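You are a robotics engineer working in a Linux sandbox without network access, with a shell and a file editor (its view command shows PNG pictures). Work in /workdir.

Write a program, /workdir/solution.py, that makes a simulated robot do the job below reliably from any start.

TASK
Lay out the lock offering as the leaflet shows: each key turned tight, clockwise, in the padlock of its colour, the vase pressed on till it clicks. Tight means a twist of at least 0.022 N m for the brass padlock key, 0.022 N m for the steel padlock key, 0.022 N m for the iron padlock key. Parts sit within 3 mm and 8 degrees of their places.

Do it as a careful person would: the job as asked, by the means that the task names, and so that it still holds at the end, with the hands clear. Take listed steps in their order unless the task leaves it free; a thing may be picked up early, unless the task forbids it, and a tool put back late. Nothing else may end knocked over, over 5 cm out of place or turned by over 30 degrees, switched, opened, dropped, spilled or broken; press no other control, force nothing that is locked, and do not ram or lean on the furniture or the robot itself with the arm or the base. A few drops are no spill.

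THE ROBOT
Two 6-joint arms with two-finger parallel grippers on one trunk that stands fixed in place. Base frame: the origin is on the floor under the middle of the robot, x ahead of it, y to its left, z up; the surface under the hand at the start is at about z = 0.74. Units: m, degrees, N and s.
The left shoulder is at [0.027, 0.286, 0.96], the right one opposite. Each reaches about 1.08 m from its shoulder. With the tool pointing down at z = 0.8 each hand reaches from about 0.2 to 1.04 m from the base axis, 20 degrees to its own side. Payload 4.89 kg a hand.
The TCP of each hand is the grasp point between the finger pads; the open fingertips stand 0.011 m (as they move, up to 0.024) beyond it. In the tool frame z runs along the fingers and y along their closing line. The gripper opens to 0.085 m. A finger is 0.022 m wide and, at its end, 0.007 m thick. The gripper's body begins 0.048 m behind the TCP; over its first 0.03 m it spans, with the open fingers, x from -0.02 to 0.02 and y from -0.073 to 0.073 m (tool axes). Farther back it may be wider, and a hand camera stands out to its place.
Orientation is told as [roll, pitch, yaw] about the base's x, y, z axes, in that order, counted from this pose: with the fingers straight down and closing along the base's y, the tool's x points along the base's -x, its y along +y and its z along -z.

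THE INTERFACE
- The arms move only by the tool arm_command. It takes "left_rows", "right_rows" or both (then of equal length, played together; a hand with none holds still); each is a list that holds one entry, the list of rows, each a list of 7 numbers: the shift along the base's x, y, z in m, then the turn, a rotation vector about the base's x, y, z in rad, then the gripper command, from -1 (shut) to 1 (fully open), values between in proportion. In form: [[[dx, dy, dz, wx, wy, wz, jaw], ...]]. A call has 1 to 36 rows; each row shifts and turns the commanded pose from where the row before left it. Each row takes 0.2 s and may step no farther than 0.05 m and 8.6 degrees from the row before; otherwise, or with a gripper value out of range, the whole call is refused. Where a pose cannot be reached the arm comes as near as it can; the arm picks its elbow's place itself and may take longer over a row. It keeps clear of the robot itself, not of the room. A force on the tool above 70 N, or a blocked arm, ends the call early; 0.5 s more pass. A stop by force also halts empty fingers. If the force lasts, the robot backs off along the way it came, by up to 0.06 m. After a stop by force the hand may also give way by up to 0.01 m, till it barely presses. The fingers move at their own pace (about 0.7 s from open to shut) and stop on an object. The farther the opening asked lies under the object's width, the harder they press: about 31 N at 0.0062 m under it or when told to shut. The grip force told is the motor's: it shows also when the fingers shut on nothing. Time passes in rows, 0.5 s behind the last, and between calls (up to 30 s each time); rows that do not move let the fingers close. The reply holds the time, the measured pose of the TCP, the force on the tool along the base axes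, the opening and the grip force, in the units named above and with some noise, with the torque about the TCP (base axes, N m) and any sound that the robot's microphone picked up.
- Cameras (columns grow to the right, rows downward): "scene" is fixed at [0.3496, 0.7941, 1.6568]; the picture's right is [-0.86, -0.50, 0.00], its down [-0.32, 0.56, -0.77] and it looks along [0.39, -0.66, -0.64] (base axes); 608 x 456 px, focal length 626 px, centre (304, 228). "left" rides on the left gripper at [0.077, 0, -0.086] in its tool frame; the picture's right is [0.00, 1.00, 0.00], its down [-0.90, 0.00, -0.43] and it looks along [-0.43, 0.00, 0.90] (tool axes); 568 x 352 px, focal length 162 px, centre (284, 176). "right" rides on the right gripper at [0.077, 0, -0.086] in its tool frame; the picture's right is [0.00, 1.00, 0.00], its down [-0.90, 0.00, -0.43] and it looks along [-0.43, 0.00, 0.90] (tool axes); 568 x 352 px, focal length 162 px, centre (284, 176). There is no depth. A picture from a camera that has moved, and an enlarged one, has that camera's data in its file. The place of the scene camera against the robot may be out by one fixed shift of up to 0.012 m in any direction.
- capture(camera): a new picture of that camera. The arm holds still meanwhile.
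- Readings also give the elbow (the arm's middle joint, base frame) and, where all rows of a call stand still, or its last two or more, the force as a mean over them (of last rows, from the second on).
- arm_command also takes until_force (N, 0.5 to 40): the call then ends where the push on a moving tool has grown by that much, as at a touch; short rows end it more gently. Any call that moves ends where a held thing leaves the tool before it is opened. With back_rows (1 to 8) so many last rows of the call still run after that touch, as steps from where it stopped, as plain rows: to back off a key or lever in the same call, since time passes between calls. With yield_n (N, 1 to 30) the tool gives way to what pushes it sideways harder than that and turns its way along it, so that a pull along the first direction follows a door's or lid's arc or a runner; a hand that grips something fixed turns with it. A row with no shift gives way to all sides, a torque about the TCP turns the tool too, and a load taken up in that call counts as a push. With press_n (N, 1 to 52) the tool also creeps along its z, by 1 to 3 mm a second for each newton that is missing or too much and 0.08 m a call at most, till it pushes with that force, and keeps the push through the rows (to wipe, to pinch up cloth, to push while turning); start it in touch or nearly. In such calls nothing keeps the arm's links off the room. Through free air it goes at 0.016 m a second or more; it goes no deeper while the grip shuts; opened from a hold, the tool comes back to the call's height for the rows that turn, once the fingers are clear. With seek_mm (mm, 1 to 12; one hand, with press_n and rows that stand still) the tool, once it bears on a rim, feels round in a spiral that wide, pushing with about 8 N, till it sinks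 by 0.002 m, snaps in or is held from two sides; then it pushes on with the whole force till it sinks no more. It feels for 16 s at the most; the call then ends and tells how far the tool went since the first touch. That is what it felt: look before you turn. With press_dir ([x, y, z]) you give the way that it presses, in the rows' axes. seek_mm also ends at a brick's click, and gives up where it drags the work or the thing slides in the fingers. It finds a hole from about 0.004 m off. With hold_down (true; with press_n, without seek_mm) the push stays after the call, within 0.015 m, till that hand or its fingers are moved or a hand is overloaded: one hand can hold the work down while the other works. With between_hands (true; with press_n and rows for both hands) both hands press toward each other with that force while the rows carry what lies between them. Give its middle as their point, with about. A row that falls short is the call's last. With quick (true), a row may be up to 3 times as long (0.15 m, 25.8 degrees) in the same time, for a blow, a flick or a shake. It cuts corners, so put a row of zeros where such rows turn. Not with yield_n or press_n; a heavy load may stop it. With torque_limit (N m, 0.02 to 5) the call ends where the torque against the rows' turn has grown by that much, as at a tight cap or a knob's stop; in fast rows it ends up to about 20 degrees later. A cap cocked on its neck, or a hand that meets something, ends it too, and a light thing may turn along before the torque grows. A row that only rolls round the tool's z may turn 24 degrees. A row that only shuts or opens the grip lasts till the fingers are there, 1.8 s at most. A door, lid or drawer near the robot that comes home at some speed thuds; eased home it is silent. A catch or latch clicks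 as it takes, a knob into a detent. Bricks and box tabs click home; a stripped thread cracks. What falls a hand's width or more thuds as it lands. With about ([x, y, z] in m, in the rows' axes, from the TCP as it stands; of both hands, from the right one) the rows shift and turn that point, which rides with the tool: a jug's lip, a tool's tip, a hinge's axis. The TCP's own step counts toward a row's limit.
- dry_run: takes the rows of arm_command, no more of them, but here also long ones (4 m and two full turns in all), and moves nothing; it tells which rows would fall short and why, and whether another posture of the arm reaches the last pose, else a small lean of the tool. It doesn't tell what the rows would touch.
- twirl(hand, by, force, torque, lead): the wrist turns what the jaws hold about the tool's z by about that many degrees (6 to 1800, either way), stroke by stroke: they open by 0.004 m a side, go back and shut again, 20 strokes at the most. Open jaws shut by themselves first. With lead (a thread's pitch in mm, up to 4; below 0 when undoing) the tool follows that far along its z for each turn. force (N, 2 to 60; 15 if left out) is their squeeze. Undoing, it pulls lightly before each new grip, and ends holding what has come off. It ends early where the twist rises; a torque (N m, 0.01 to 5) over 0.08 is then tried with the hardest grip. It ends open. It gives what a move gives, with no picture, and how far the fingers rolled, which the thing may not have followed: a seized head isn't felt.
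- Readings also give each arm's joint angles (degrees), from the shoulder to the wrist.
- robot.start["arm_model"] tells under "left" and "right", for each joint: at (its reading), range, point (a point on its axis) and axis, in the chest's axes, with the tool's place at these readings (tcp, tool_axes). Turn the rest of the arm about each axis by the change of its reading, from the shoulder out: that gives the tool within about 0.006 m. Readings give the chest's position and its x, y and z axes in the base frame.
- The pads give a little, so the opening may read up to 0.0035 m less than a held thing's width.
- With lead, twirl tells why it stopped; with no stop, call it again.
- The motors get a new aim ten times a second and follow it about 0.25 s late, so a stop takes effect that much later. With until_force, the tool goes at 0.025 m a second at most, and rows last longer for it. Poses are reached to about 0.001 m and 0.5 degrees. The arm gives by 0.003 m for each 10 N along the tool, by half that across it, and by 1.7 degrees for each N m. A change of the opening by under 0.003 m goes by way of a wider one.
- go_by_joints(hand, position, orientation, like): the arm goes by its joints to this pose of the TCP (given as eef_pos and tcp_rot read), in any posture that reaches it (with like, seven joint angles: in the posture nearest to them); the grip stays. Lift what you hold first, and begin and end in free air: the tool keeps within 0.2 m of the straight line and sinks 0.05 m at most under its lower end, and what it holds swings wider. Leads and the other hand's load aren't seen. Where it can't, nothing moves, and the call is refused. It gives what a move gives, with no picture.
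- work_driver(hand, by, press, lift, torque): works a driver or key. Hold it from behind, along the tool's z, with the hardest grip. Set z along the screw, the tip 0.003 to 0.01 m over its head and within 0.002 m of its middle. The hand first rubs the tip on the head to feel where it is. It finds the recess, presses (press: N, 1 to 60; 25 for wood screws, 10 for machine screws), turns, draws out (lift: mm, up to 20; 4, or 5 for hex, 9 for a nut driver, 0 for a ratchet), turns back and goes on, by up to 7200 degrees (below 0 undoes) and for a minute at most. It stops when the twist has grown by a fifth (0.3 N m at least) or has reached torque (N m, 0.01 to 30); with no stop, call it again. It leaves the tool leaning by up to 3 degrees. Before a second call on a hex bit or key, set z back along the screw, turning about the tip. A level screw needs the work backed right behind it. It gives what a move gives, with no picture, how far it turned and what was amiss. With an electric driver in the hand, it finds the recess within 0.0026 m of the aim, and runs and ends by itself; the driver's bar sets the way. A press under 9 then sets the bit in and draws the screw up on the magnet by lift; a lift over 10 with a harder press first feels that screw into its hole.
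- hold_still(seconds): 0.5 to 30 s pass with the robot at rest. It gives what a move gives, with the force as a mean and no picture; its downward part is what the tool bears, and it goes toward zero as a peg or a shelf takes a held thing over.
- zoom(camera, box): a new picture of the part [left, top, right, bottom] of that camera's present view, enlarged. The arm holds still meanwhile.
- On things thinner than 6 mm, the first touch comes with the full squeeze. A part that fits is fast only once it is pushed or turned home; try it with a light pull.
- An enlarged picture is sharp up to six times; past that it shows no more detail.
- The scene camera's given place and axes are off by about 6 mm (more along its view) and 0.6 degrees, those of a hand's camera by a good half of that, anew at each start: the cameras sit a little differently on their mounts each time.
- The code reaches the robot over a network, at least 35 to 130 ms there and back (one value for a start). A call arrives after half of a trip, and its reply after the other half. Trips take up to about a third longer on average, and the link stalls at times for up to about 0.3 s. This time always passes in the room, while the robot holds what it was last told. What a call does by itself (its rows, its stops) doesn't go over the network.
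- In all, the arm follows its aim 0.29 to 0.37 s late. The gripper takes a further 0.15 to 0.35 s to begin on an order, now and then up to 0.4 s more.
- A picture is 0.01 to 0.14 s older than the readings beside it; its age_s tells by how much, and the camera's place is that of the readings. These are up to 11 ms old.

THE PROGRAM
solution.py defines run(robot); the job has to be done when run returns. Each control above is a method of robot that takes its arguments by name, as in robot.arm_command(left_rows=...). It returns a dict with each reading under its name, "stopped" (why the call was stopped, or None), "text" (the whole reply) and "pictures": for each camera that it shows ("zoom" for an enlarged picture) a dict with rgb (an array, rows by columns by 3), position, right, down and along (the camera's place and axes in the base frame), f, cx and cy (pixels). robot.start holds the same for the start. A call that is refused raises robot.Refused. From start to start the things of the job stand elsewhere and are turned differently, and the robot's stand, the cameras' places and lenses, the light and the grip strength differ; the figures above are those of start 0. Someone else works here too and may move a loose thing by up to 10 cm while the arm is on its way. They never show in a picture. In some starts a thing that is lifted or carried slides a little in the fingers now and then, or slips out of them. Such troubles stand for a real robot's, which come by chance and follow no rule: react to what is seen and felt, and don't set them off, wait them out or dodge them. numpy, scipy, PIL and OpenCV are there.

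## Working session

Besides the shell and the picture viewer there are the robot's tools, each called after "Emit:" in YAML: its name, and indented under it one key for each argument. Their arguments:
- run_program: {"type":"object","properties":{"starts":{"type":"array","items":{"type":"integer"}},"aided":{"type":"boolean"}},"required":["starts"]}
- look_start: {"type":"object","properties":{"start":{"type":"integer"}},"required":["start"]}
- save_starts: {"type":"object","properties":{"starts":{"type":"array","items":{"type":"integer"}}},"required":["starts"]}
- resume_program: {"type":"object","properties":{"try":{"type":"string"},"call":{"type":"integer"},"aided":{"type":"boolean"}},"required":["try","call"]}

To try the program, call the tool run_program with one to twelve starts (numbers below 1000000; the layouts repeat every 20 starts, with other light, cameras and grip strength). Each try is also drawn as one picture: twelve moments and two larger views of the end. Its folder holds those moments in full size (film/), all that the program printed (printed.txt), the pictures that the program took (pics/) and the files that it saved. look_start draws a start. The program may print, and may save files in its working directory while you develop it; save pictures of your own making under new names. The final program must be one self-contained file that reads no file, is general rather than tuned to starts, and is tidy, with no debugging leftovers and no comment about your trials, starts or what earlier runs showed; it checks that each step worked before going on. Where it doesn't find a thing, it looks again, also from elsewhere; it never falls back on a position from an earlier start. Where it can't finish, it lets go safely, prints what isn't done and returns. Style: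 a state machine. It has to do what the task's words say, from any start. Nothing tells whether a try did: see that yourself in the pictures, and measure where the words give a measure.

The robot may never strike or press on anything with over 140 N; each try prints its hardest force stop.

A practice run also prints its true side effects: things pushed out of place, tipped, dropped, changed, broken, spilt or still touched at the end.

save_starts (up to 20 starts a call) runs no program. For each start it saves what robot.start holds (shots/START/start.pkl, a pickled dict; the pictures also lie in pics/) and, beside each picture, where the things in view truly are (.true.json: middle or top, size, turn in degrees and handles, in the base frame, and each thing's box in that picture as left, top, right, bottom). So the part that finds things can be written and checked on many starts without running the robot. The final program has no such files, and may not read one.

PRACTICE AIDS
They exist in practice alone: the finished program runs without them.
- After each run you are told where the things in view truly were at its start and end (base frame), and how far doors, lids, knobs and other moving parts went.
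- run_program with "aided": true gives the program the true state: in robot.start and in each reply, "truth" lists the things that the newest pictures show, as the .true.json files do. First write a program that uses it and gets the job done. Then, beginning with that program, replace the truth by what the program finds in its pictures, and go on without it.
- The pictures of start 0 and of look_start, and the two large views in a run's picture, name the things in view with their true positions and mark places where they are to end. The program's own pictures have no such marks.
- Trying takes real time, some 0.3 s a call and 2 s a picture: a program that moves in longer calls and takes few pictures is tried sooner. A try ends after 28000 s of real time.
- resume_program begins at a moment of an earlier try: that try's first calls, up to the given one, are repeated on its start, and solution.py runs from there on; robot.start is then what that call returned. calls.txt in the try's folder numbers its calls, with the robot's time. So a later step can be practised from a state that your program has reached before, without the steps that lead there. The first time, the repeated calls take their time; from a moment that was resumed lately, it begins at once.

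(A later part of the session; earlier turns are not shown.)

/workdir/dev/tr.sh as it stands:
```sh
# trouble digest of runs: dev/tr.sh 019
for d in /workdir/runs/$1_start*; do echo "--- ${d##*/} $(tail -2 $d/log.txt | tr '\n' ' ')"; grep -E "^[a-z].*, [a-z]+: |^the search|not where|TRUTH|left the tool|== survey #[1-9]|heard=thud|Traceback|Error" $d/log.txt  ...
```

```bash
cd /workdir; sh dev/tr.sh 030 20; cat dev/story.py | head -40; ls runs/029_start164 runs/029_start164/film; ls runs/029_start164/pics | wc -l; head -5 runs/029_start164/calls.txt
```

```text
--- 030_start164 The lock offering is laid out. calls 726 t 1317 cpu 64 
      1    TRUTH turmeric cup [0.736, -0.232, 0.823] y-7.0 t85 -> [0.561, 0.0, 0.825] y-45.0 t2
--- 030_start165 The lock offering is laid out. calls 596 t 1067 cpu 49 
# compact story of a log from the first trouble on: story.py DIR [from_call] [max_lines]
import sys,re
L=open(f'/workdir/runs/{sys.argv[1]}/log.txt').read().splitlines(); a=int(sys.argv[2]) if len(sys.argv)>2 else 0; b=int(sys.argv[3]) if len(sys.argv)>3 else 99999
n=0; out=[]
for l in L:
    m=re.match(r'== (\w+) #(\d+) t=\d+ ?(.*)',l)
    if m: n=int(m[2]); s=m[1]
    if not a<=n<=b: continue
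    if m:
        if s=='prepare': out.append(f'\n#{n} {m[3]}:')
        elif s in('survey','drag','tighten','straighten'): out.append(s.upper())
    elif 'CHAOS' in l: out.append('DROP')
    elif l.startswith('   plan'): w=l.split(); out.append(f'[{w[1][0]} {w[3]} {w[5]} L{w[7]} ->t{w[-3]}]' if s=='prepare' else '')
    elif l.startswith('   recognise'): w=l.split(); out.append(f'r{w[-1]}' if float(w[-1])>.12 else '.')
    elif s=='verify' and re.match(r'    \(',l): out.append('V'+re.sub(r'\s+',' ',re.sub(r'\[[a-z ]* yaw','[',re.sub(r' w [\d.]+$','',l))).replace('yaw ','y').replace('tilt ','t'))
    elif re.match(r'^[a-z][a-z ]*, [a-z]+: ',l): out.append('!'+l.split(', ',1)[1])
    elif 'not where it was' in l: out.append('LOST')
    elif 'turned by' in l: out.append(l.split(': ')[1][7:])
    elif l.startswith(('Not done','The lock')): out.append('\n'+l)
print(' '.join(out))
runs/029_start164:
calls.txt
film
film.png
pics
printed.txt
solution.py

runs/029_start164/film:
00_0s.png
01_41s.png
02_110s.png
03_168s.png
04_276s.png
05_395s.png
06_614s.png
07_843s.png
08_1041s.png
09_1222s.png
10_1508s.png
11_1679s.png
428
1 2.7 s arm_command
2 4.1 s arm_command
3 4.2 s capture
4 7.1 s arm_command
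5 10.0 s arm_command
```

View /workdir/runs/029_start164/film.png

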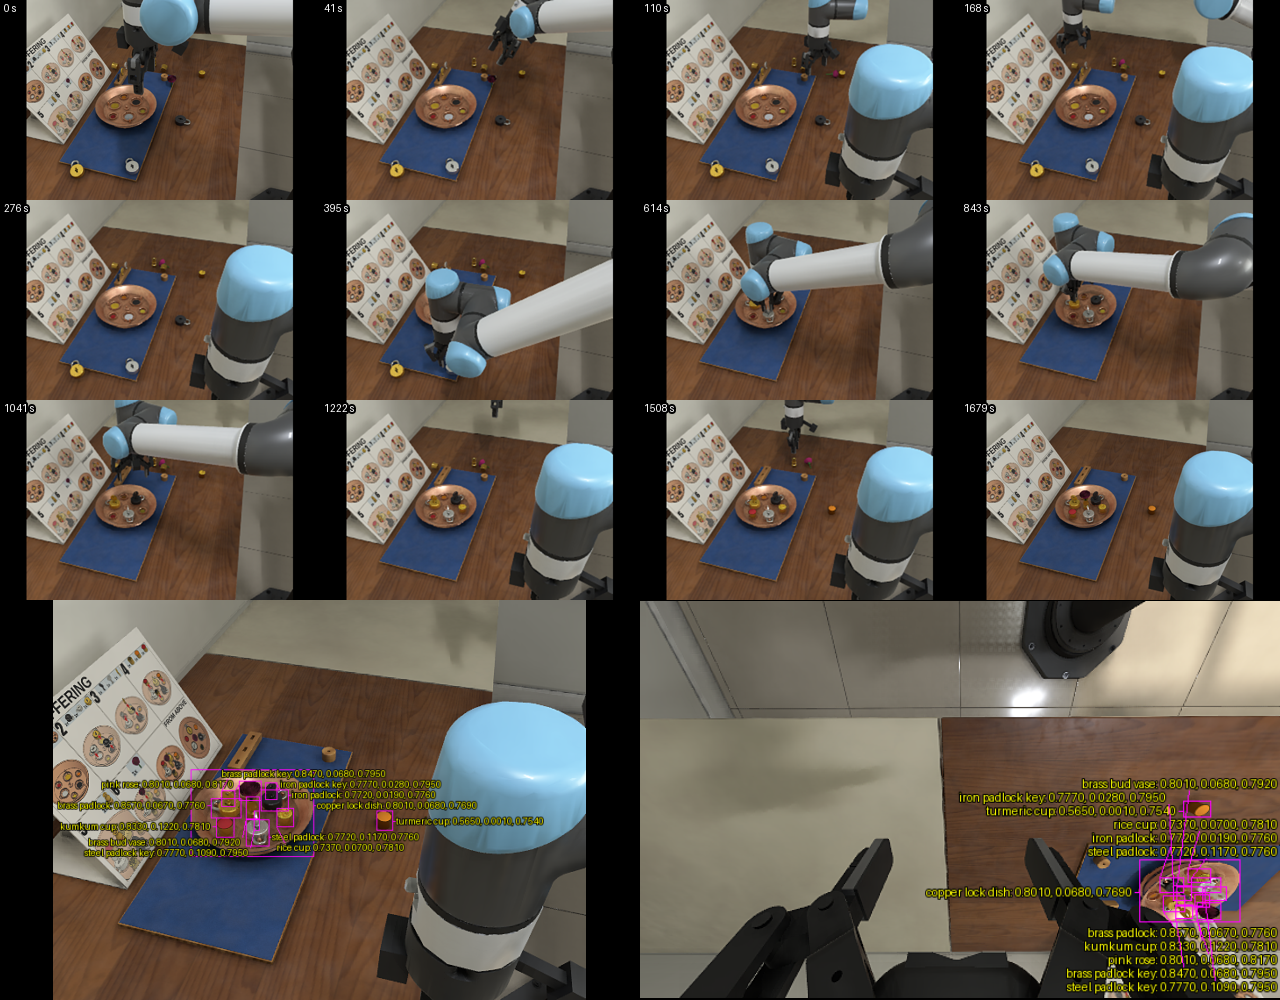

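```bash
cd /workdir; python3 dev/story.py 030_start164 380 | cut -c1-600; echo; awk '$2>1000' runs/029_start164/calls.txt | awk '{printf "%s:%s:%s ", $1,$2,substr($4,1,1)}' | cut -c1-4000; echo; ls runs/029_start164/pics | grep png | tail -100 | tr '\n' ' '
```

```text
V (774.7,28.6,772.2) y-117.9 t0.2 err [-0.4 -0.5 -0.7] [ -119.0 t0] TIGHTEN by 189 degrees, to a twist of 0.076 N m  V (775.2,28.3,766.8) y-126.4 t0.1 err [-0.7 0.2 -0.2] [ -126.0 t0] STRAIGHTEN  V (774.7,29.4,766.5) y-119.2 t0.6 err [-0.1 -0.4 -0.5] [ -119.0 t0] 
#454 kumkum cup: [r 6.4 23,4,0.0,29.6 L40 ->t0.0] V (564.8,0.4,740.0) y-0.0 t0.0 err [-0.2 -0.6 -0.5] [ -45.0 t0] 
#479 turmeric cup: [l 0.0 23,12,0.0,29.6 L0 ->t0.1] V (829.8,15.7,767.3) y-60.0 t2.7 err [-0.9 0.1 -0.3] [ -46.0 t0] 
#509 rice cup: [l 0.0 23,12,0.0,29.6 L0 ->t0.2] V (735.1,70.3,766.9) y179.9 t1.9 err [ 0. -0.1 -0.6] [ 150.0 t0] 
#541 kumkum cup: [r 2.1 23,7,0.0,29.6 L13 ->t85.0] V (564.3,13.4,752.7) y0.7 t85.0 err [-0.5 -0. -0.1] [ 25.0 t85] 
#574 kumkum cup: [l 6.3 23,7,0.0,29.6 L33 ->t0.0] V (565.9,0.5,740.0) y0.0 t0.0 err [-0.1 0.5 -0.5] [ 78.0 t0] 
#607 kumkum cup: [l 0.0 23,12,0.0,29.6 L0 ->t0.2] V (829.6,123.7,767.0) y59.9 t1.8 err [-1.1 0.5 -0.5] [ 78.0 t0] 
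#640 vase: [r 0.2 23,8,0.0,21 L0 ->t0.1] V (798.2,69.6,770.9) y-0.1 t0.5 err [-0.7 0.5 -0.6] [ 131.0 t0] 
#675 rose: [r 0.5 43,12,0.0,35.6 L15 ->t0.5] V (798.6,69.6,789.4) y-15.9 t0.3 err [ 0.6 0.5 -1.1] [ 42.0 t3] 
The lock offering is laid out.

531:1000.8:a 532:1002.3:a 533:1003.5:a 534:1004.8:a 535:1006.1:a 536:1007.5:a 537:1009.2:a 538:1017.1:a 539:1022.0:a 540:1022.9:a 541:1023.8:a 542:1024.7:a 543:1025.5:a 544:1026.4:a 545:1027.3:a 546:1028.6:a 547:1029.5:a 548:1030.3:a 549:1031.2:a 550:1032.1:a 551:1032.9:a 552:1033.8:a 553:1035.3:a 554:1038.0:a 555:1040.8:a 556:1040.9:z 557:1044.4:a 558:1044.5:z 559:1047.0:a 560:1047.1:z 561:1049.9:a 562:1051.2:a 563:1052.4:a 564:1053.7:a 565:1055.0:a 566:1056.2:a 567:1059.1:a 568:1061.0:a 569:1063.1:a 570:1064.3:a 571:1067.0:a 572:1071.5:a 573:1071.6:z 574:1075.1:a 575:1075.2:z 576:1080.1:a 577:1083.8:a 578:1083.9:z 579:1086.5:a 580:1087.8:a 581:1089.1:a 582:1090.4:a 583:1091.6:a 584:1092.9:a 585:1094.5:a 586:1097.1:a 587:1101.8:a 588:1101.9:z 589:1105.4:a 590:1105.5:z 591:1110.9:a 592:1111.0:z 593:1113.7:a 594:1115.0:a 595:1116.2:a 596:1117.5:a 597:1118.8:a 598:1120.1:a 599:1121.6:a 600:1124.3:a 601:1127.4:a 602:1127.5:z 603:1131.0:a 604:1131.0:z 605:1134.7:a 606:1134.8:z 607:1138.2:a 608:1138.3:z 609:1142.2:a 610:1147.9:a 611:1148.0:z 612:1150.8:a 613:1152.1:a 614:1153.3:a 615:1154.6:a 616:1155.9:a 617:1157.2:a 618:1160.0:a 619:1161.3:a 620:1162.6:a 621:1165.3:a 622:1168.8:a 623:1168.8:z 624:1169.0:z 625:1172.4:a 626:1172.5:z 627:1173.9:a 628:1175.2:a 629:1176.5:a 630:1177.7:a 631:1179.0:a 632:1181.0:a 633:1182.6:a 634:1183.9:a 635:1184.0:z 636:1187.1:a 637:1187.2:z 638:1189.0:a 639:1190.3:a 640:1191.6:a 641:1192.8:a 642:1194.1:a 643:1197.0:a 644:1198.3:a 645:1201.0:a 646:1204.8:a 647:1204.9:z 648:1208.4:a 649:1208.5:z 650:1221.8:a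 651:1224.5:a 652:1224.5:z 653:1227.3:a 654:1228.6:a 655:1229.9:a 656:1231.2:a 657:1232.5:a 658:1233.7:a 659:1236.6:a 660:1237.9:a 661:1239.1:a 662:1240.4:a 663:1241.7:a 664:1243.0:a 665:1244.4:a 666:1247.1:a 667:1251.2:a 668:1251.3:z 669:1254.8:a 670:1254.9:z 671:1256.2:a 672:1257.5:a 673:1258.7:a 674:1260.0:a 675:1261.3:a 676:1263.0:a 677:1264.7:a 678:1267.3:a 679:1270.4:a 680:1270.5:z 681:1274.0:a 682:1274.1:z 683:1278.8:a 684:1282.7:a 685:1282.8:z 686:1285.4:a 687:1286.7:a 688:1288.0:a 689:1290.8:a 690:1292.1:a 691:1293.4:a 692:1294.7:a 693:1295.9:a 694:1297.4:a 695:1300.1:a 696:1303.4:a 697:1303.5:z 698:1307.2:a 699:1307.3:z 700:1308.6:a 701:1309.9:a 702:1311.2:a 703:1313.3:a 704:1314.6:a 705:1317.2:a 706:1322.7:a 707:1322.8:z 708:1326.3:a 709:1326.5:z 710:1330.9:a 711:1334.3:a 712:1334.4:z 713:1337.1:a 714:1338.3:a 715:1339.6:a 716:1340.9:a 717:1342.2:a 718:1343.5:a 719:1345.8:a 720:1348.5:a 721:1351.0:a 722:1351.1:z 723:1354.6:a 724:1354.6:z 725:1357.7:a 726:1357.8:z 727:1360.6:a 728:1361.9:a 729:1363.1:a 730:1364.6:a 731:1365.8:a 732:1367.1:a 733:1369.7:a 734:1372.4:a 735:1377.1:a 736:1377.2:z 737:1380.7:a 738:1380.8:z 739:1384.4:a 740:1388.3:a 741:1388.4:z 742:1391.2:a 743:1392.5:a 744:1393.8:a 745:1396.7:a 746:1398.0:a 747:1399.2:a 748:1400.5:a 749:1401.8:a 750:1403.1:a 751:1404.3:a 752:1407.0:a 753:1410.1:a 754:1410.2:z 755:1410.3:z 756:1413.9:a 757:1414.0:z 758:1415.3:a 759:1416.6:a 760:1417.9:a 761:1419.1:a 762:1421.6:a 763:1422.8:a 764:1425.5:a 765:1430.8:a 766:1430.9:z 767:1434.4:a 768:1434.4:z 769:1439.0:a 770:1442.9:a 771:1442.9:z 772:1445.7:a 773:1446.9:a 774:1449.2:a 775:1451.9:a 776:1455.0:a 777:1455.0:z 778:1458.5:a 779:1458.6:z 780:1461.8:a 781:1461.9:z 782:1464.9:a 783:1467.8:a 784:1469.0:a 785:1470.3:a 786:1471.6:a 787:1472.9:a 788:1474.2:a 789:1475.5:a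 790:1478.2:a 791:1481.4:a 792:1481.5:z 793:1485.2:a 794:1485.2:z 795:1486.6:a 796:1487.8:a 797:1489.1:a 798:1490.4:a 799:1491.6:a 800:1493.6:a 801:1494.9:a 802:1497.5:a 803:1501.4:a 804:1501.5:z 805:1505.0:a 806:1505.1:z 807:1508.5:a 808:1508.5:z 809:1511.1:a 810:1512.4:a 811:1513.7:a 812:1514.9:a 813:1516.2:a 814:1517.5:a 815:1520.4:a 816:1521.6:a 817:1522.9:a 818:1524.2:a 819:1525.5:a 820:1526.7:a 821:1528.0:a 822:1530.7:a 823:1534.0:a 824:1534.0:z 825:1534.2:z 826:1537.5:a 827:1537.6:z 828:1539.0:a 829:1540.3:a 830:1541.5:a 831:1542.8:a 832:1544.1:a 833:1547.8:a 834:1549.5:a 835:1552.2:a 836:1556.7:a 837:1560.7:a 838:1560.

424_zoom.png 436_zoom.png 438_zoom.png 440_zoom.png 463_zoom.png 465_zoom.png 467_zoom.png 493_zoom.png 495_zoom.png 497_zoom.png 516_zoom.png 518_zoom.png 520_zoom.png 537_zoom.png 539_zoom.png 542_zoom.png 555_zoom.png 556_zoom.png 558_zoom.png 568_zoom.png 570_zoom.png 574_zoom.png 608_zoom.png 610_zoom.png 612_zoom.png 625_zoom.png 627_zoom.png 630_zoom.png 641_zoom.png 643_zoom.png 645_zoom.png 655_zoom.png 657_zoom.png 659_zoom.png 661_zoom.png 664_zoom.png 677_zoom.png 678_zoom.png 680_zoom.png 689_zoom.png 691_zoom.png 701_zoom.png 703_zoom.png 707_zoom.png 723_zoom.png 725_zoom.png 735_zoom.png 737_zoom.png 740_zoom.png 753_zoom.png 755_zoom.png 763_zoom.png 765_zoom.png 768_zoom.png 778_zoom.png 781_zoom.png 783_zoom.png 793_zoom.png 795_zoom.png 798_zoom.png 811_zoom.png 812_zoom.png 814_zoom.png 824_zoom.png 826_zoom.png 829_zoom.png 835_zoom.png 837_zoom.png 839_zoom.png 850_zoom.png 852_zoom.png 862_zoom.png 864_zoom.png 867_zoom.png 883_zoom.png 884_zoom.png 886_zoom.png 897_zoom.png 899_zoom.png 901_left.png 903_left.png 905_left.png 908_right.png 910_right.png 912_right.png 916_zoom.png 918_zoom.png 921_zoom.png 923_zoom.png 925_zoom.png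 933_zoom.png 935_zoom.png 936_zoom.png 938_zoom.png 939_zoom.png 947_zoom.png 949_zoom.png 951_zoom.png 953_zoom.png 955_zoom.png 
```

```bash
cd /workdir; cat src/c_arm.py; cat dev/spy.py
```

```text
# --------------------------------------------------------------------------- the arms

SIDES = {'left': 1, 'right': -1}
DOWN = np.diag([-1.0, 1.0, -1.0, 1.0])
FULL_OPENING, ROW_STEP, ROW_SWING = 85.0, 49.0, 8.5
SHOULDER = np.array([60.0, 420.0, 960.0])
WRIST_ASIDE, WRIST_LINK, TOOL_LENGTH = 134.0, 100.0, 242.0
STRETCH_LIMIT, ROLL_LIMIT, CROSSING_LIMIT = 811.0, 173.0, 59.0
CAMERA_MOUNT = shift(77, 0, -86) @ turn(Y, -25.49) @ turn(Z, 90)


def tool_turn(yaw, lean=0.0):
    """The tool pointing down, leaning away from its camera's side, then turned about z."""
    return turn(Z, yaw) @ turn(Y, -lean) @ DOWN


def posture(side, poses):
    """For tool poses: the arm's stretch, its last joint's roll, its heading and its wrist joints."""
    sign = SIDES[side]
    shoulder = SHOULDER * [1, sign, 1]
    along, behind = poses[..., :3, 2], -poses[..., :3, 0]
    wrist = poses[..., :3, 3] - TOOL_LENGTH * along - shoulder
    radius = np.hypot(wrist[..., 0], wrist[..., 1]).clip(WRIST_ASIDE + 1)
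    heading = np.arctan2(wrist[..., 1], wrist[..., 0]) + np.arcsin(sign * WRIST_ASIDE / radius)
    ahead = np.stack([np.cos(heading), np.sin(heading), 0 * heading], -1)
    link = unit(np.cross(along, np.cross(Z, ahead)))
    inner = wrist - WRIST_LINK * link
    stretch = np.hypot(np.sum(inner * ahead, -1), inner[..., 2])
    roll = np.arctan2(-np.sum(np.cross(link, behind) * along, -1), np.sum(link * behind, -1))
    joints = np.stack([wrist, inner, inner + sign * WRIST_ASIDE * np.cross(Z, ahead)], -2)
    return stretch, np.degrees(roll), np.degrees(heading), joints + shoulder


def reserve(side, poses):
    """What is left of the arm's stretch, its roll, or its swing across the trunk."""
    stretch, roll, heading, _ = posture(side, poses)
    return np.min([STRETCH_LIMIT - stretch, stretch - 200, ROLL_LIMIT - np.abs(roll),
                   2.5 * (CROSSING_LIMIT + SIDES[side] * heading)], axis=0)


def fingertip(opening):
    """How far the fingertips stand beyond the TCP."""
    return 24.3 - 57 + np.sqrt(57 ** 2 - (opening / 2 - 5) ** 2)


@lru_cache(maxsize=None)
def hand_shape(opening):
    """The parts of the gripper that its own camera may look at."""
    half, tip = opening / 2, fingertip(opening)
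    boxes = [(11.5, half, half + 7.5, tip - 38, tip + 0.5), (9, half + 7, half + 14, tip - 45, tip - 6),
             (19, half - 2, half + 34, tip - 60, tip - 36), (21, 0, 75, -100, -50)]
    return Shape('hand', [Block((-x, min(s * a, s * b), back), (x, max(s * a, s * b), front))
                          for x, a, b, back, front in boxes for s in (-1, 1)])


@lru_cache(maxsize=None)
def hand_balls(opening):
    """The gripper as balls (x, y, z, radius) in the tool frame, with room to spare far back."""
    half, tip = opening / 2, fingertip(opening)
    balls = []
    for s in (-1, 1):
        for x in (-11, -5.5, 0, 5.5, 11):
            balls += [(x, s * (half + y), tip, 0) for y in (0, 3.5, 7)]
        for x, back in itertools.product((-7.5, 0, 7.5), (4, 10, 16, 22, 28, 34)):
            balls.append((x, s * (half + 3.5), tip - back, 3.7))
        for x, back in itertools.product((-4, 4), (11, 18, 25, 32, 39)):
            balls.append((x, s * (half + 9.5), tip - back, 4.5))
        for x, y in itertools.product((-10, 0, 10), (7, 15, 24)):
            balls.append((x, s * (half + y), tip - 49, 10))
        for x, y in itertools.product((-10, 10), (0, 10, 20, 30)):
            balls.append((x, s * max(0, half + 22 - 1.6 * y), -68, 16))
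        balls += [(0, s * 52, -85, 24), (-42, s * 14, -96, 19), (-42, s * 14, -112, 19)]
    balls += [(0, 0, z, 44) for z in (-105, -135, -165)]
    balls += [(85, 0, -100, 27), (62, 0, -118, 16), (0, 0, -200, 55)]
    return np.array(balls, float)


def split_turn(pose):
    """A tool orientation as the tilt that follows a yaw."""
    axis = np.cross(-Z, pose[:3, 2])
    tilt = unit(axis) * angle_between(-Z, pose[:3, 2])
    return tilt, yaw_of(turn(-tilt) @ pose @ DOWN)


def straight_way(side, start, end, step, twist=8.0):
    """Poses on the straight way, turning the way round that the last joint allows."""
    (tilt0, yaw0), (tilt1, yaw1) = split_turn(start), split_turn(end)
    _, roll, heading, _ = posture(side, np.array([start, end]))
    swing = roll[1] + heading[1] - roll[0] - heading[0]
    swing += wrap(yaw1 - yaw0 - swing)
    count = max(1, int(np.ceil(max(gap_between(start, end) / step,
                                   np.hypot(swing, np.linalg.norm(tilt1 - tilt0)) / twist))))
    return [shift(*start[:3, 3] + s * (end - start)[:3, 3]) @ turn(tilt0 + s * (tilt1 - tilt0))
            @ turn(Z, yaw0 + s * swing) @ DOWN for s in np.arange(1, count + 1) / count]


def camera_pose(picture):
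    pose = shift(*1000 * np.asarray(picture['position'], float))
    axes = np.array([picture['right'], picture['down'], picture['along']], float).T
    pose[:3, :3] = Rotation.from_matrix(axes).as_matrix()
    return pose


class Arm:
    """One arm with its gripper and its camera."""

    def __init__(self, robot, side):
        self.robot, self.side = robot, side
        self.sounds = []
        self.read(robot.start)
        self.opening = FULL_OPENING
        self.mount_error = IDENTITY
        picture = robot.start['pictures'][side]
        self.focal, self.size = picture['f'], np.array(picture['rgb'].shape[1::-1])
        self.picture_offset = (camera_pose(picture) - self.pose @ CAMERA_MOUNT)[:3, 3]

    def read(self, reply):
        self.pose = shift(*1000 * np.array(reply[self.side + '_eef_pos']))
        self.pose[:3, :3] = Rotation.from_euler(
            'xyz', reply[self.side + '_tcp_rot'], degrees=True).as_matrix() @ DOWN[:3, :3]
        self.width = 1000 * reply[self.side + '_grip_width']
        self.force = np.array(reply[self.side + '_contact_force'])
        self.torque = np.array(reply[self.side + '_torque'])
        if reply.get('heard'):
            self.sounds.append(str(reply['heard']))

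    def follow(self, poses, rest=2, **options):
        """Run through the poses; returns why the arm stopped early, or None."""
        jaw = float(np.clip(2 * self.opening / FULL_OPENING - 1, -1, 1))
        rows = []
        for a, b in zip([self.pose, *poses], poses):
            step, swing = (b - a)[:3, 3], rotation_between(a, b)
            count = 1 + int(max(np.linalg.norm(step) / ROW_STEP, np.linalg.norm(swing) / ROW_SWING))
            rows += [[*step / 1000 / count, *np.radians(swing) / count, jaw]] * count
        rows += [[0] * 6 + [jaw]] * rest
        for first in range(0, len(rows), 36):
            batch = [np.array(rows[first:first + 36], float).tolist()]
            reply = self.robot.arm_command(**{self.side + '_rows': batch}, **options)
            self.read(reply)
            if reply['stopped']:
                return reply['stopped']
        return None

    def grip(self, opening):
        self.opening = opening
        self.follow([], rest=1)

    def twist(self, axle, readings=6):
        """The mean torque on the resting tool about the upright through a point, in newton metres."""
        total = 0.0
        for _ in range(readings):
            self.follow([], rest=1)
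            total += self.torque[2] + np.cross(self.pose[:3, 3] - axle, self.force)[2] / 1000
        return total / readings

    def look(self, point, span):
        """An enlarged view of the field, span high, round a point."""
        seen = carry(inverse(self.pose @ CAMERA_MOUNT @ self.mount_error), point)
        middle = self.size / 2 + self.focal * seen[:2] / seen[2]
        half = self.focal * span * np.linalg.norm(seen) / seen[2] ** 2 / 2
        half = np.clip(half / self.size[1], 1 / 12, 1 / 2) * self.size
        middle = np.clip(middle, half, self.size - half)
        box = [int(round(edge)) for edge in np.r_[middle - half, middle + half]]
        return self.view_of(self.robot.zoom(camera=self.side, box=box)['pictures']['zoom'])

    def capture(self):
        return self.view_of(self.robot.capture(camera=self.side)['pictures'][self.side])

    def view_of(self, picture):
        return View(picture, shift(*-self.picture_offset) @ camera_pose(picture), self)




# ======== development only
import time as _time, pickle as _pickle, os as _os
_T = {}
_LOG = open('log.txt', 'w', buffering=1)
_print = print
def print(*a): _print(*a, file=_LOG)
_VIEWS = []
def _carried(o, t): return max(o['centre'][2], t['centre'][2]) > .8 and abs(o['centre'][2] - t['centre'][2]) > .003 and np.hypot(*np.subtract(o['centre'], t['centre'])[:2]) < .006
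def _note(r):
    for t in (r.get('truth') or []):
        o = _T.get(t['name'])
        if o and not t['name'].endswith(_HELD[0]) and not _carried(o, t) and (np.linalg.norm(np.subtract(o['centre'], t['centre'])) > .006 or abs(o['tilt'] - t['tilt']) > 15):
            print(f"   TRUTH {t['name']} {o['centre']} y{o['yaw']} t{o['tilt']} -> {t['centre']} y{t['yaw']} t{t['tilt']}")
        _T[t['name']] = t
_HELD = ['?']
class _Spy:
    def __init__(s, robot): s.r, s.start, s.Refused, s.n, s.t = robot, robot.start, robot.Refused, 0, 0; _note(robot.start)
    def __getattr__(s, k):
        f = getattr(s.r, k)
        def g(**kw):
            r = f(**kw); s.n += 1; _note(r); s.t = r.get('t', s.t)
            if r.get('stopped') or r.get('heard'):
                side = 'left' if 'left_rows' in kw else 'right'
                print(f"   #{s.n} stop={str(r.get('stopped'))[:75]} heard={r.get('heard')} F={r.get(side+'_contact_force')} M={r.get(side+'_torque')} z={r[side+'_eef_pos'][2]} w={r[side+'_grip_width']}")
            return r
        return g
def _show(p): return f"({p[0,3]:.1f},{p[1,3]:.1f},{p[2,3]:.1f}) yaw {yaw_of(p):.1f} tilt {tilt_of(p):.1f}"
def _err(b):
    name = b.shape.name
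    ts = [t for n, t in _T.items() if name in n and ('key' in n) == (name == 'key')]
    if not ts: return ''
    c = carry(b.pose, {'padlock': (10, 0, 9), 'key': (0, 0, 23.1), 'dish': (0, 0, 20.5)}.get(name, b.shape.middle))
    t = min(ts, key=lambda t: np.linalg.norm(1e3 * np.array(t['centre']) - c))
    return f" err {(c - 1e3 * np.array(t['centre'])).round(1)} [{t['name']} yaw {t['yaw']} tilt {t['tilt']}]"
def _wrap_state(name):
    f = getattr(Job, name)
    def g(self):
        t0 = _time.process_time(); print(f"== {name} #{self.robot.n} t={self.robot.t:.0f} {self.part.name if self.part else ''}")
        _HELD[0] = (self.part.name.replace(' key', ' padlock key') if self.part and (name in ('bring', 'put')) else '?')
        r = f(self); p = self.plan
        if name in ('prepare', 'tighten', 'straighten') and p:
            a = self.part.pose @ p.grasp
            print(f"   plan {p.side} cost {p.cost:.1f} hold {p.hold.height},{p.hold.depth},{p.hold.aside},{p.hold.width} lean {180-tilt_of(a):.0f} swing {p.swing:.0f} to {_show(p.place.pose) if p.place else ''} cpu {_time.process_time()-t0:.1f}")
        if name in ('search',):
            for b in self.world.parts: print('   ', b.shape.name, _show(b.pose), _err(b), np.round(b.shades).tolist())
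        if name in ('verify', 'pick', 'bring') and self.part: print('   ', _show(self.part.pose), _err(self.part), f'w {self.arm.width:.1f}')
        if name in ('calibrate', 'survey'): print('   dish', _show(self.world.dish.pose), _err(self.world.dish), [a.mount_error[:3, 3].round(1) for a in self.arms.values()])
        return r
    setattr(Job, name, g)
for _s in State:
    if _s.name not in ('DONE', 'CHOOSE'): _wrap_state(_s.name.lower())
def _dump(job, views, bodies, tag):
    for v in views:
        im = v.rgb[..., ::-1].clip(0, 255).astype(np.uint8).copy()
        for b in bodies:
            for p in v.outline(b, job.world.bodies(*[q for q in job.world.bodies() if q.shape is b.shape and gap_between(q.pose, b.pose) < 15]))[2]:
                cv2.circle(im, tuple(np.rint(p * 16).astype(int)), 10, (0, 255, 0), -1, cv2.LINE_AA, 4)
        cv2.putText(im, f'{job.robot.n} {tag}', (3, 18), 0, .6, (0, 255, 255), 2)
        _os.makedirs('dbg', exist_ok=True); _VIEWS.append(0); cv2.imwrite(f'dbg/{job.robot.n:04d}_{len(_VIEWS):03d}.jpg', im)
_track, _track_load, _judge, _inspect = Job.track, Job.track_load, Job.judge, Job.inspect
def _t(self, body, views, *a):
    b = body.pose; r = _track(self, body, views, *a); sc = support(body, views, self.world.bodies(body))
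    print(f"   track {body.shape.name} {r} {sc:.2f} d {(body.pose - b)[:3, 3].round(1)} {wrap(yaw_of(body.pose @ inverse(b))):.1f}" + _err(body).split('[' + body.shape.name)[0][:26])
    _event('track', views, _snap(self), body=(body.shape.name, body.pose)); _dump(self, views[-1:], [body], f'track {sc:.2f}'); return r
def _tl(self, view, **k):
    b = self.load.pose; self._across = []; g = self.grasp; snap = _snap(self); _track_load(self, view, **k); vs = [view] + self._across; a = self.load.pose; sc = support(self.part, vs, self.world.bodies(self.part))
    print(f"   load {sc:.2f} d {(a - b)[:3, 3].round(1)} rot {rotation_between(b, a).round(1)}" + _err(self.part))
    _dump(self, vs, [self.part], f'load {sc:.2f}'); _event('load', vs, snap, body=(self.part.shape.name, self.part.pose), expected=self.arm.pose @ inverse(g))
_la = Job.look_across
def _l(self, p): self._across = _la(self, p); return self._across
Job.look_across = _l
_REC = {'views': {}, 'events': []}
_JOB = []
def _snap(job): return [(b.shape.name, b.pose, getattr(b, 'colour', ''), bool(getattr(b, 'base', None))) for b in job.world.bodies()]
def _event(kind, views, snap, **k): _REC['events'].append(dict(kind=kind, views=[v.call for v in views], world=snap, truth=dict(_T), **k))
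_vo = Arm.view_of
def _v(self, picture):
    v = _vo(self, picture); v.call = self.robot.n
    _REC['views'][v.call] = dict(jpg=cv2.imencode('.jpg', picture['rgb'][..., ::-1], [1, 95])[1], f=picture['f'], cx=picture['cx'], cy=picture['cy'], nominal=v.nominal, mount=self.mount_error, width=self.width, side=self.side)
    return v
Arm.view_of = _v
def _i(self, *a, **k):
    self._views = _inspect(self, *a, **k); return self._views
def _j(self):
    sc = support(self.part, self._views, self.world.bodies(self.part)); print(f'   judge {sc:.2f}')
    _dump(self, self._views, [self.part], f'judge {sc:.2f}'); _event('judge', self._views, _snap(self), body=(self.part.shape.name, self.part.pose)); return _judge(self)
Job.track, Job.track_load, Job.judge, Job.inspect = _t, _tl, _j, _i
_rec = recognise
def recognise(world, views, point, *a):
    b, s = _rec(world, views, point, *a); _event('recognise', views, _snap(_JOB[0]), point=point, body=b and (b.shape.name, b.pose), shapes=[x.name for x in a[0]]); print(f"   recognise {np.round(point)} {b.shape.name if b else None} {s:.2f}"); return b, s
def run(robot):
    t0 = _time.process_time(); spy = _Spy(robot)
    _JOB.append(Job(spy))
    try: _JOB[0].run()
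    finally:
        print(f'calls {spy.n} t {spy.t:.0f} cpu {_time.process_time()-t0:.0f}')
        spy.capture(camera='scene'); _REC['truth'] = _T; _pickle.dump(_REC, open('rec.pkl', 'wb'))
        _print(*[l for l in open('log.txt').read().splitlines() if l.startswith(('Not done', 'The lock', 'calls'))])
```

```bash
cd /workdir; P=runs/029_start164/pics; python3 dev/mont.py v/m1.png 5 0.5 $P/558_zoom.png $P/568_zoom.png $P/570_zoom.png $P/574_zoom.png $P/608_zoom.png $P/610_zoom.png $P/612_zoom.png $P/625_zoom.png $P/627_zoom.png $P/630_zoom.png $P/641_zoom.png $P/643_zoom.png $P/645_zoom.png $P/655_zoom.png $P/657_zoom.png $P/659_zoom.png $P/661_zoom.png $P/664_zoom.png $P/701_zoom.png $P/703_zoom.png $P/707_zoom.png $P/723_zoom.png $P/725_zoom.png $P/735_zoom.png $P/737_zoom.png $P/740_zoom.png $P/753_zoom.png $P/755_zoom.png $P/763_zoom.png $P/765_zoom.png; cat dev/mont.py | head -20
```

```text
import cv2, numpy as np, sys, glob
out=sys.argv[1]; nc=int(sys.argv[2]); sc=float(sys.argv[3]); f=[]
for a in sys.argv[4:]: f+=sorted(glob.glob(a))
ims=[cv2.imread(x) for x in f]
H=max(i.shape[0] for i in ims); W=max(i.shape[1] for i in ims)
o=np.zeros(((len(ims)+nc-1)//nc*H,nc*W,3),np.uint8)
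for k,i in enumerate(ims):
    i=i.copy(); cv2.putText(i,f[k].split('/')[-1][:-4],(3,14),0,0.45,(0,255,0),1)
    o[k//nc*H:k//nc*H+i.shape[0],k%nc*W:k%nc*W+i.shape[1]]=i
if sc!=1: o=cv2.resize(o,None,fx=sc,fy=sc,interpolation=cv2.INTER_AREA if sc<1 else cv2.INTER_CUBIC)
cv2.imwrite(out,o)
```

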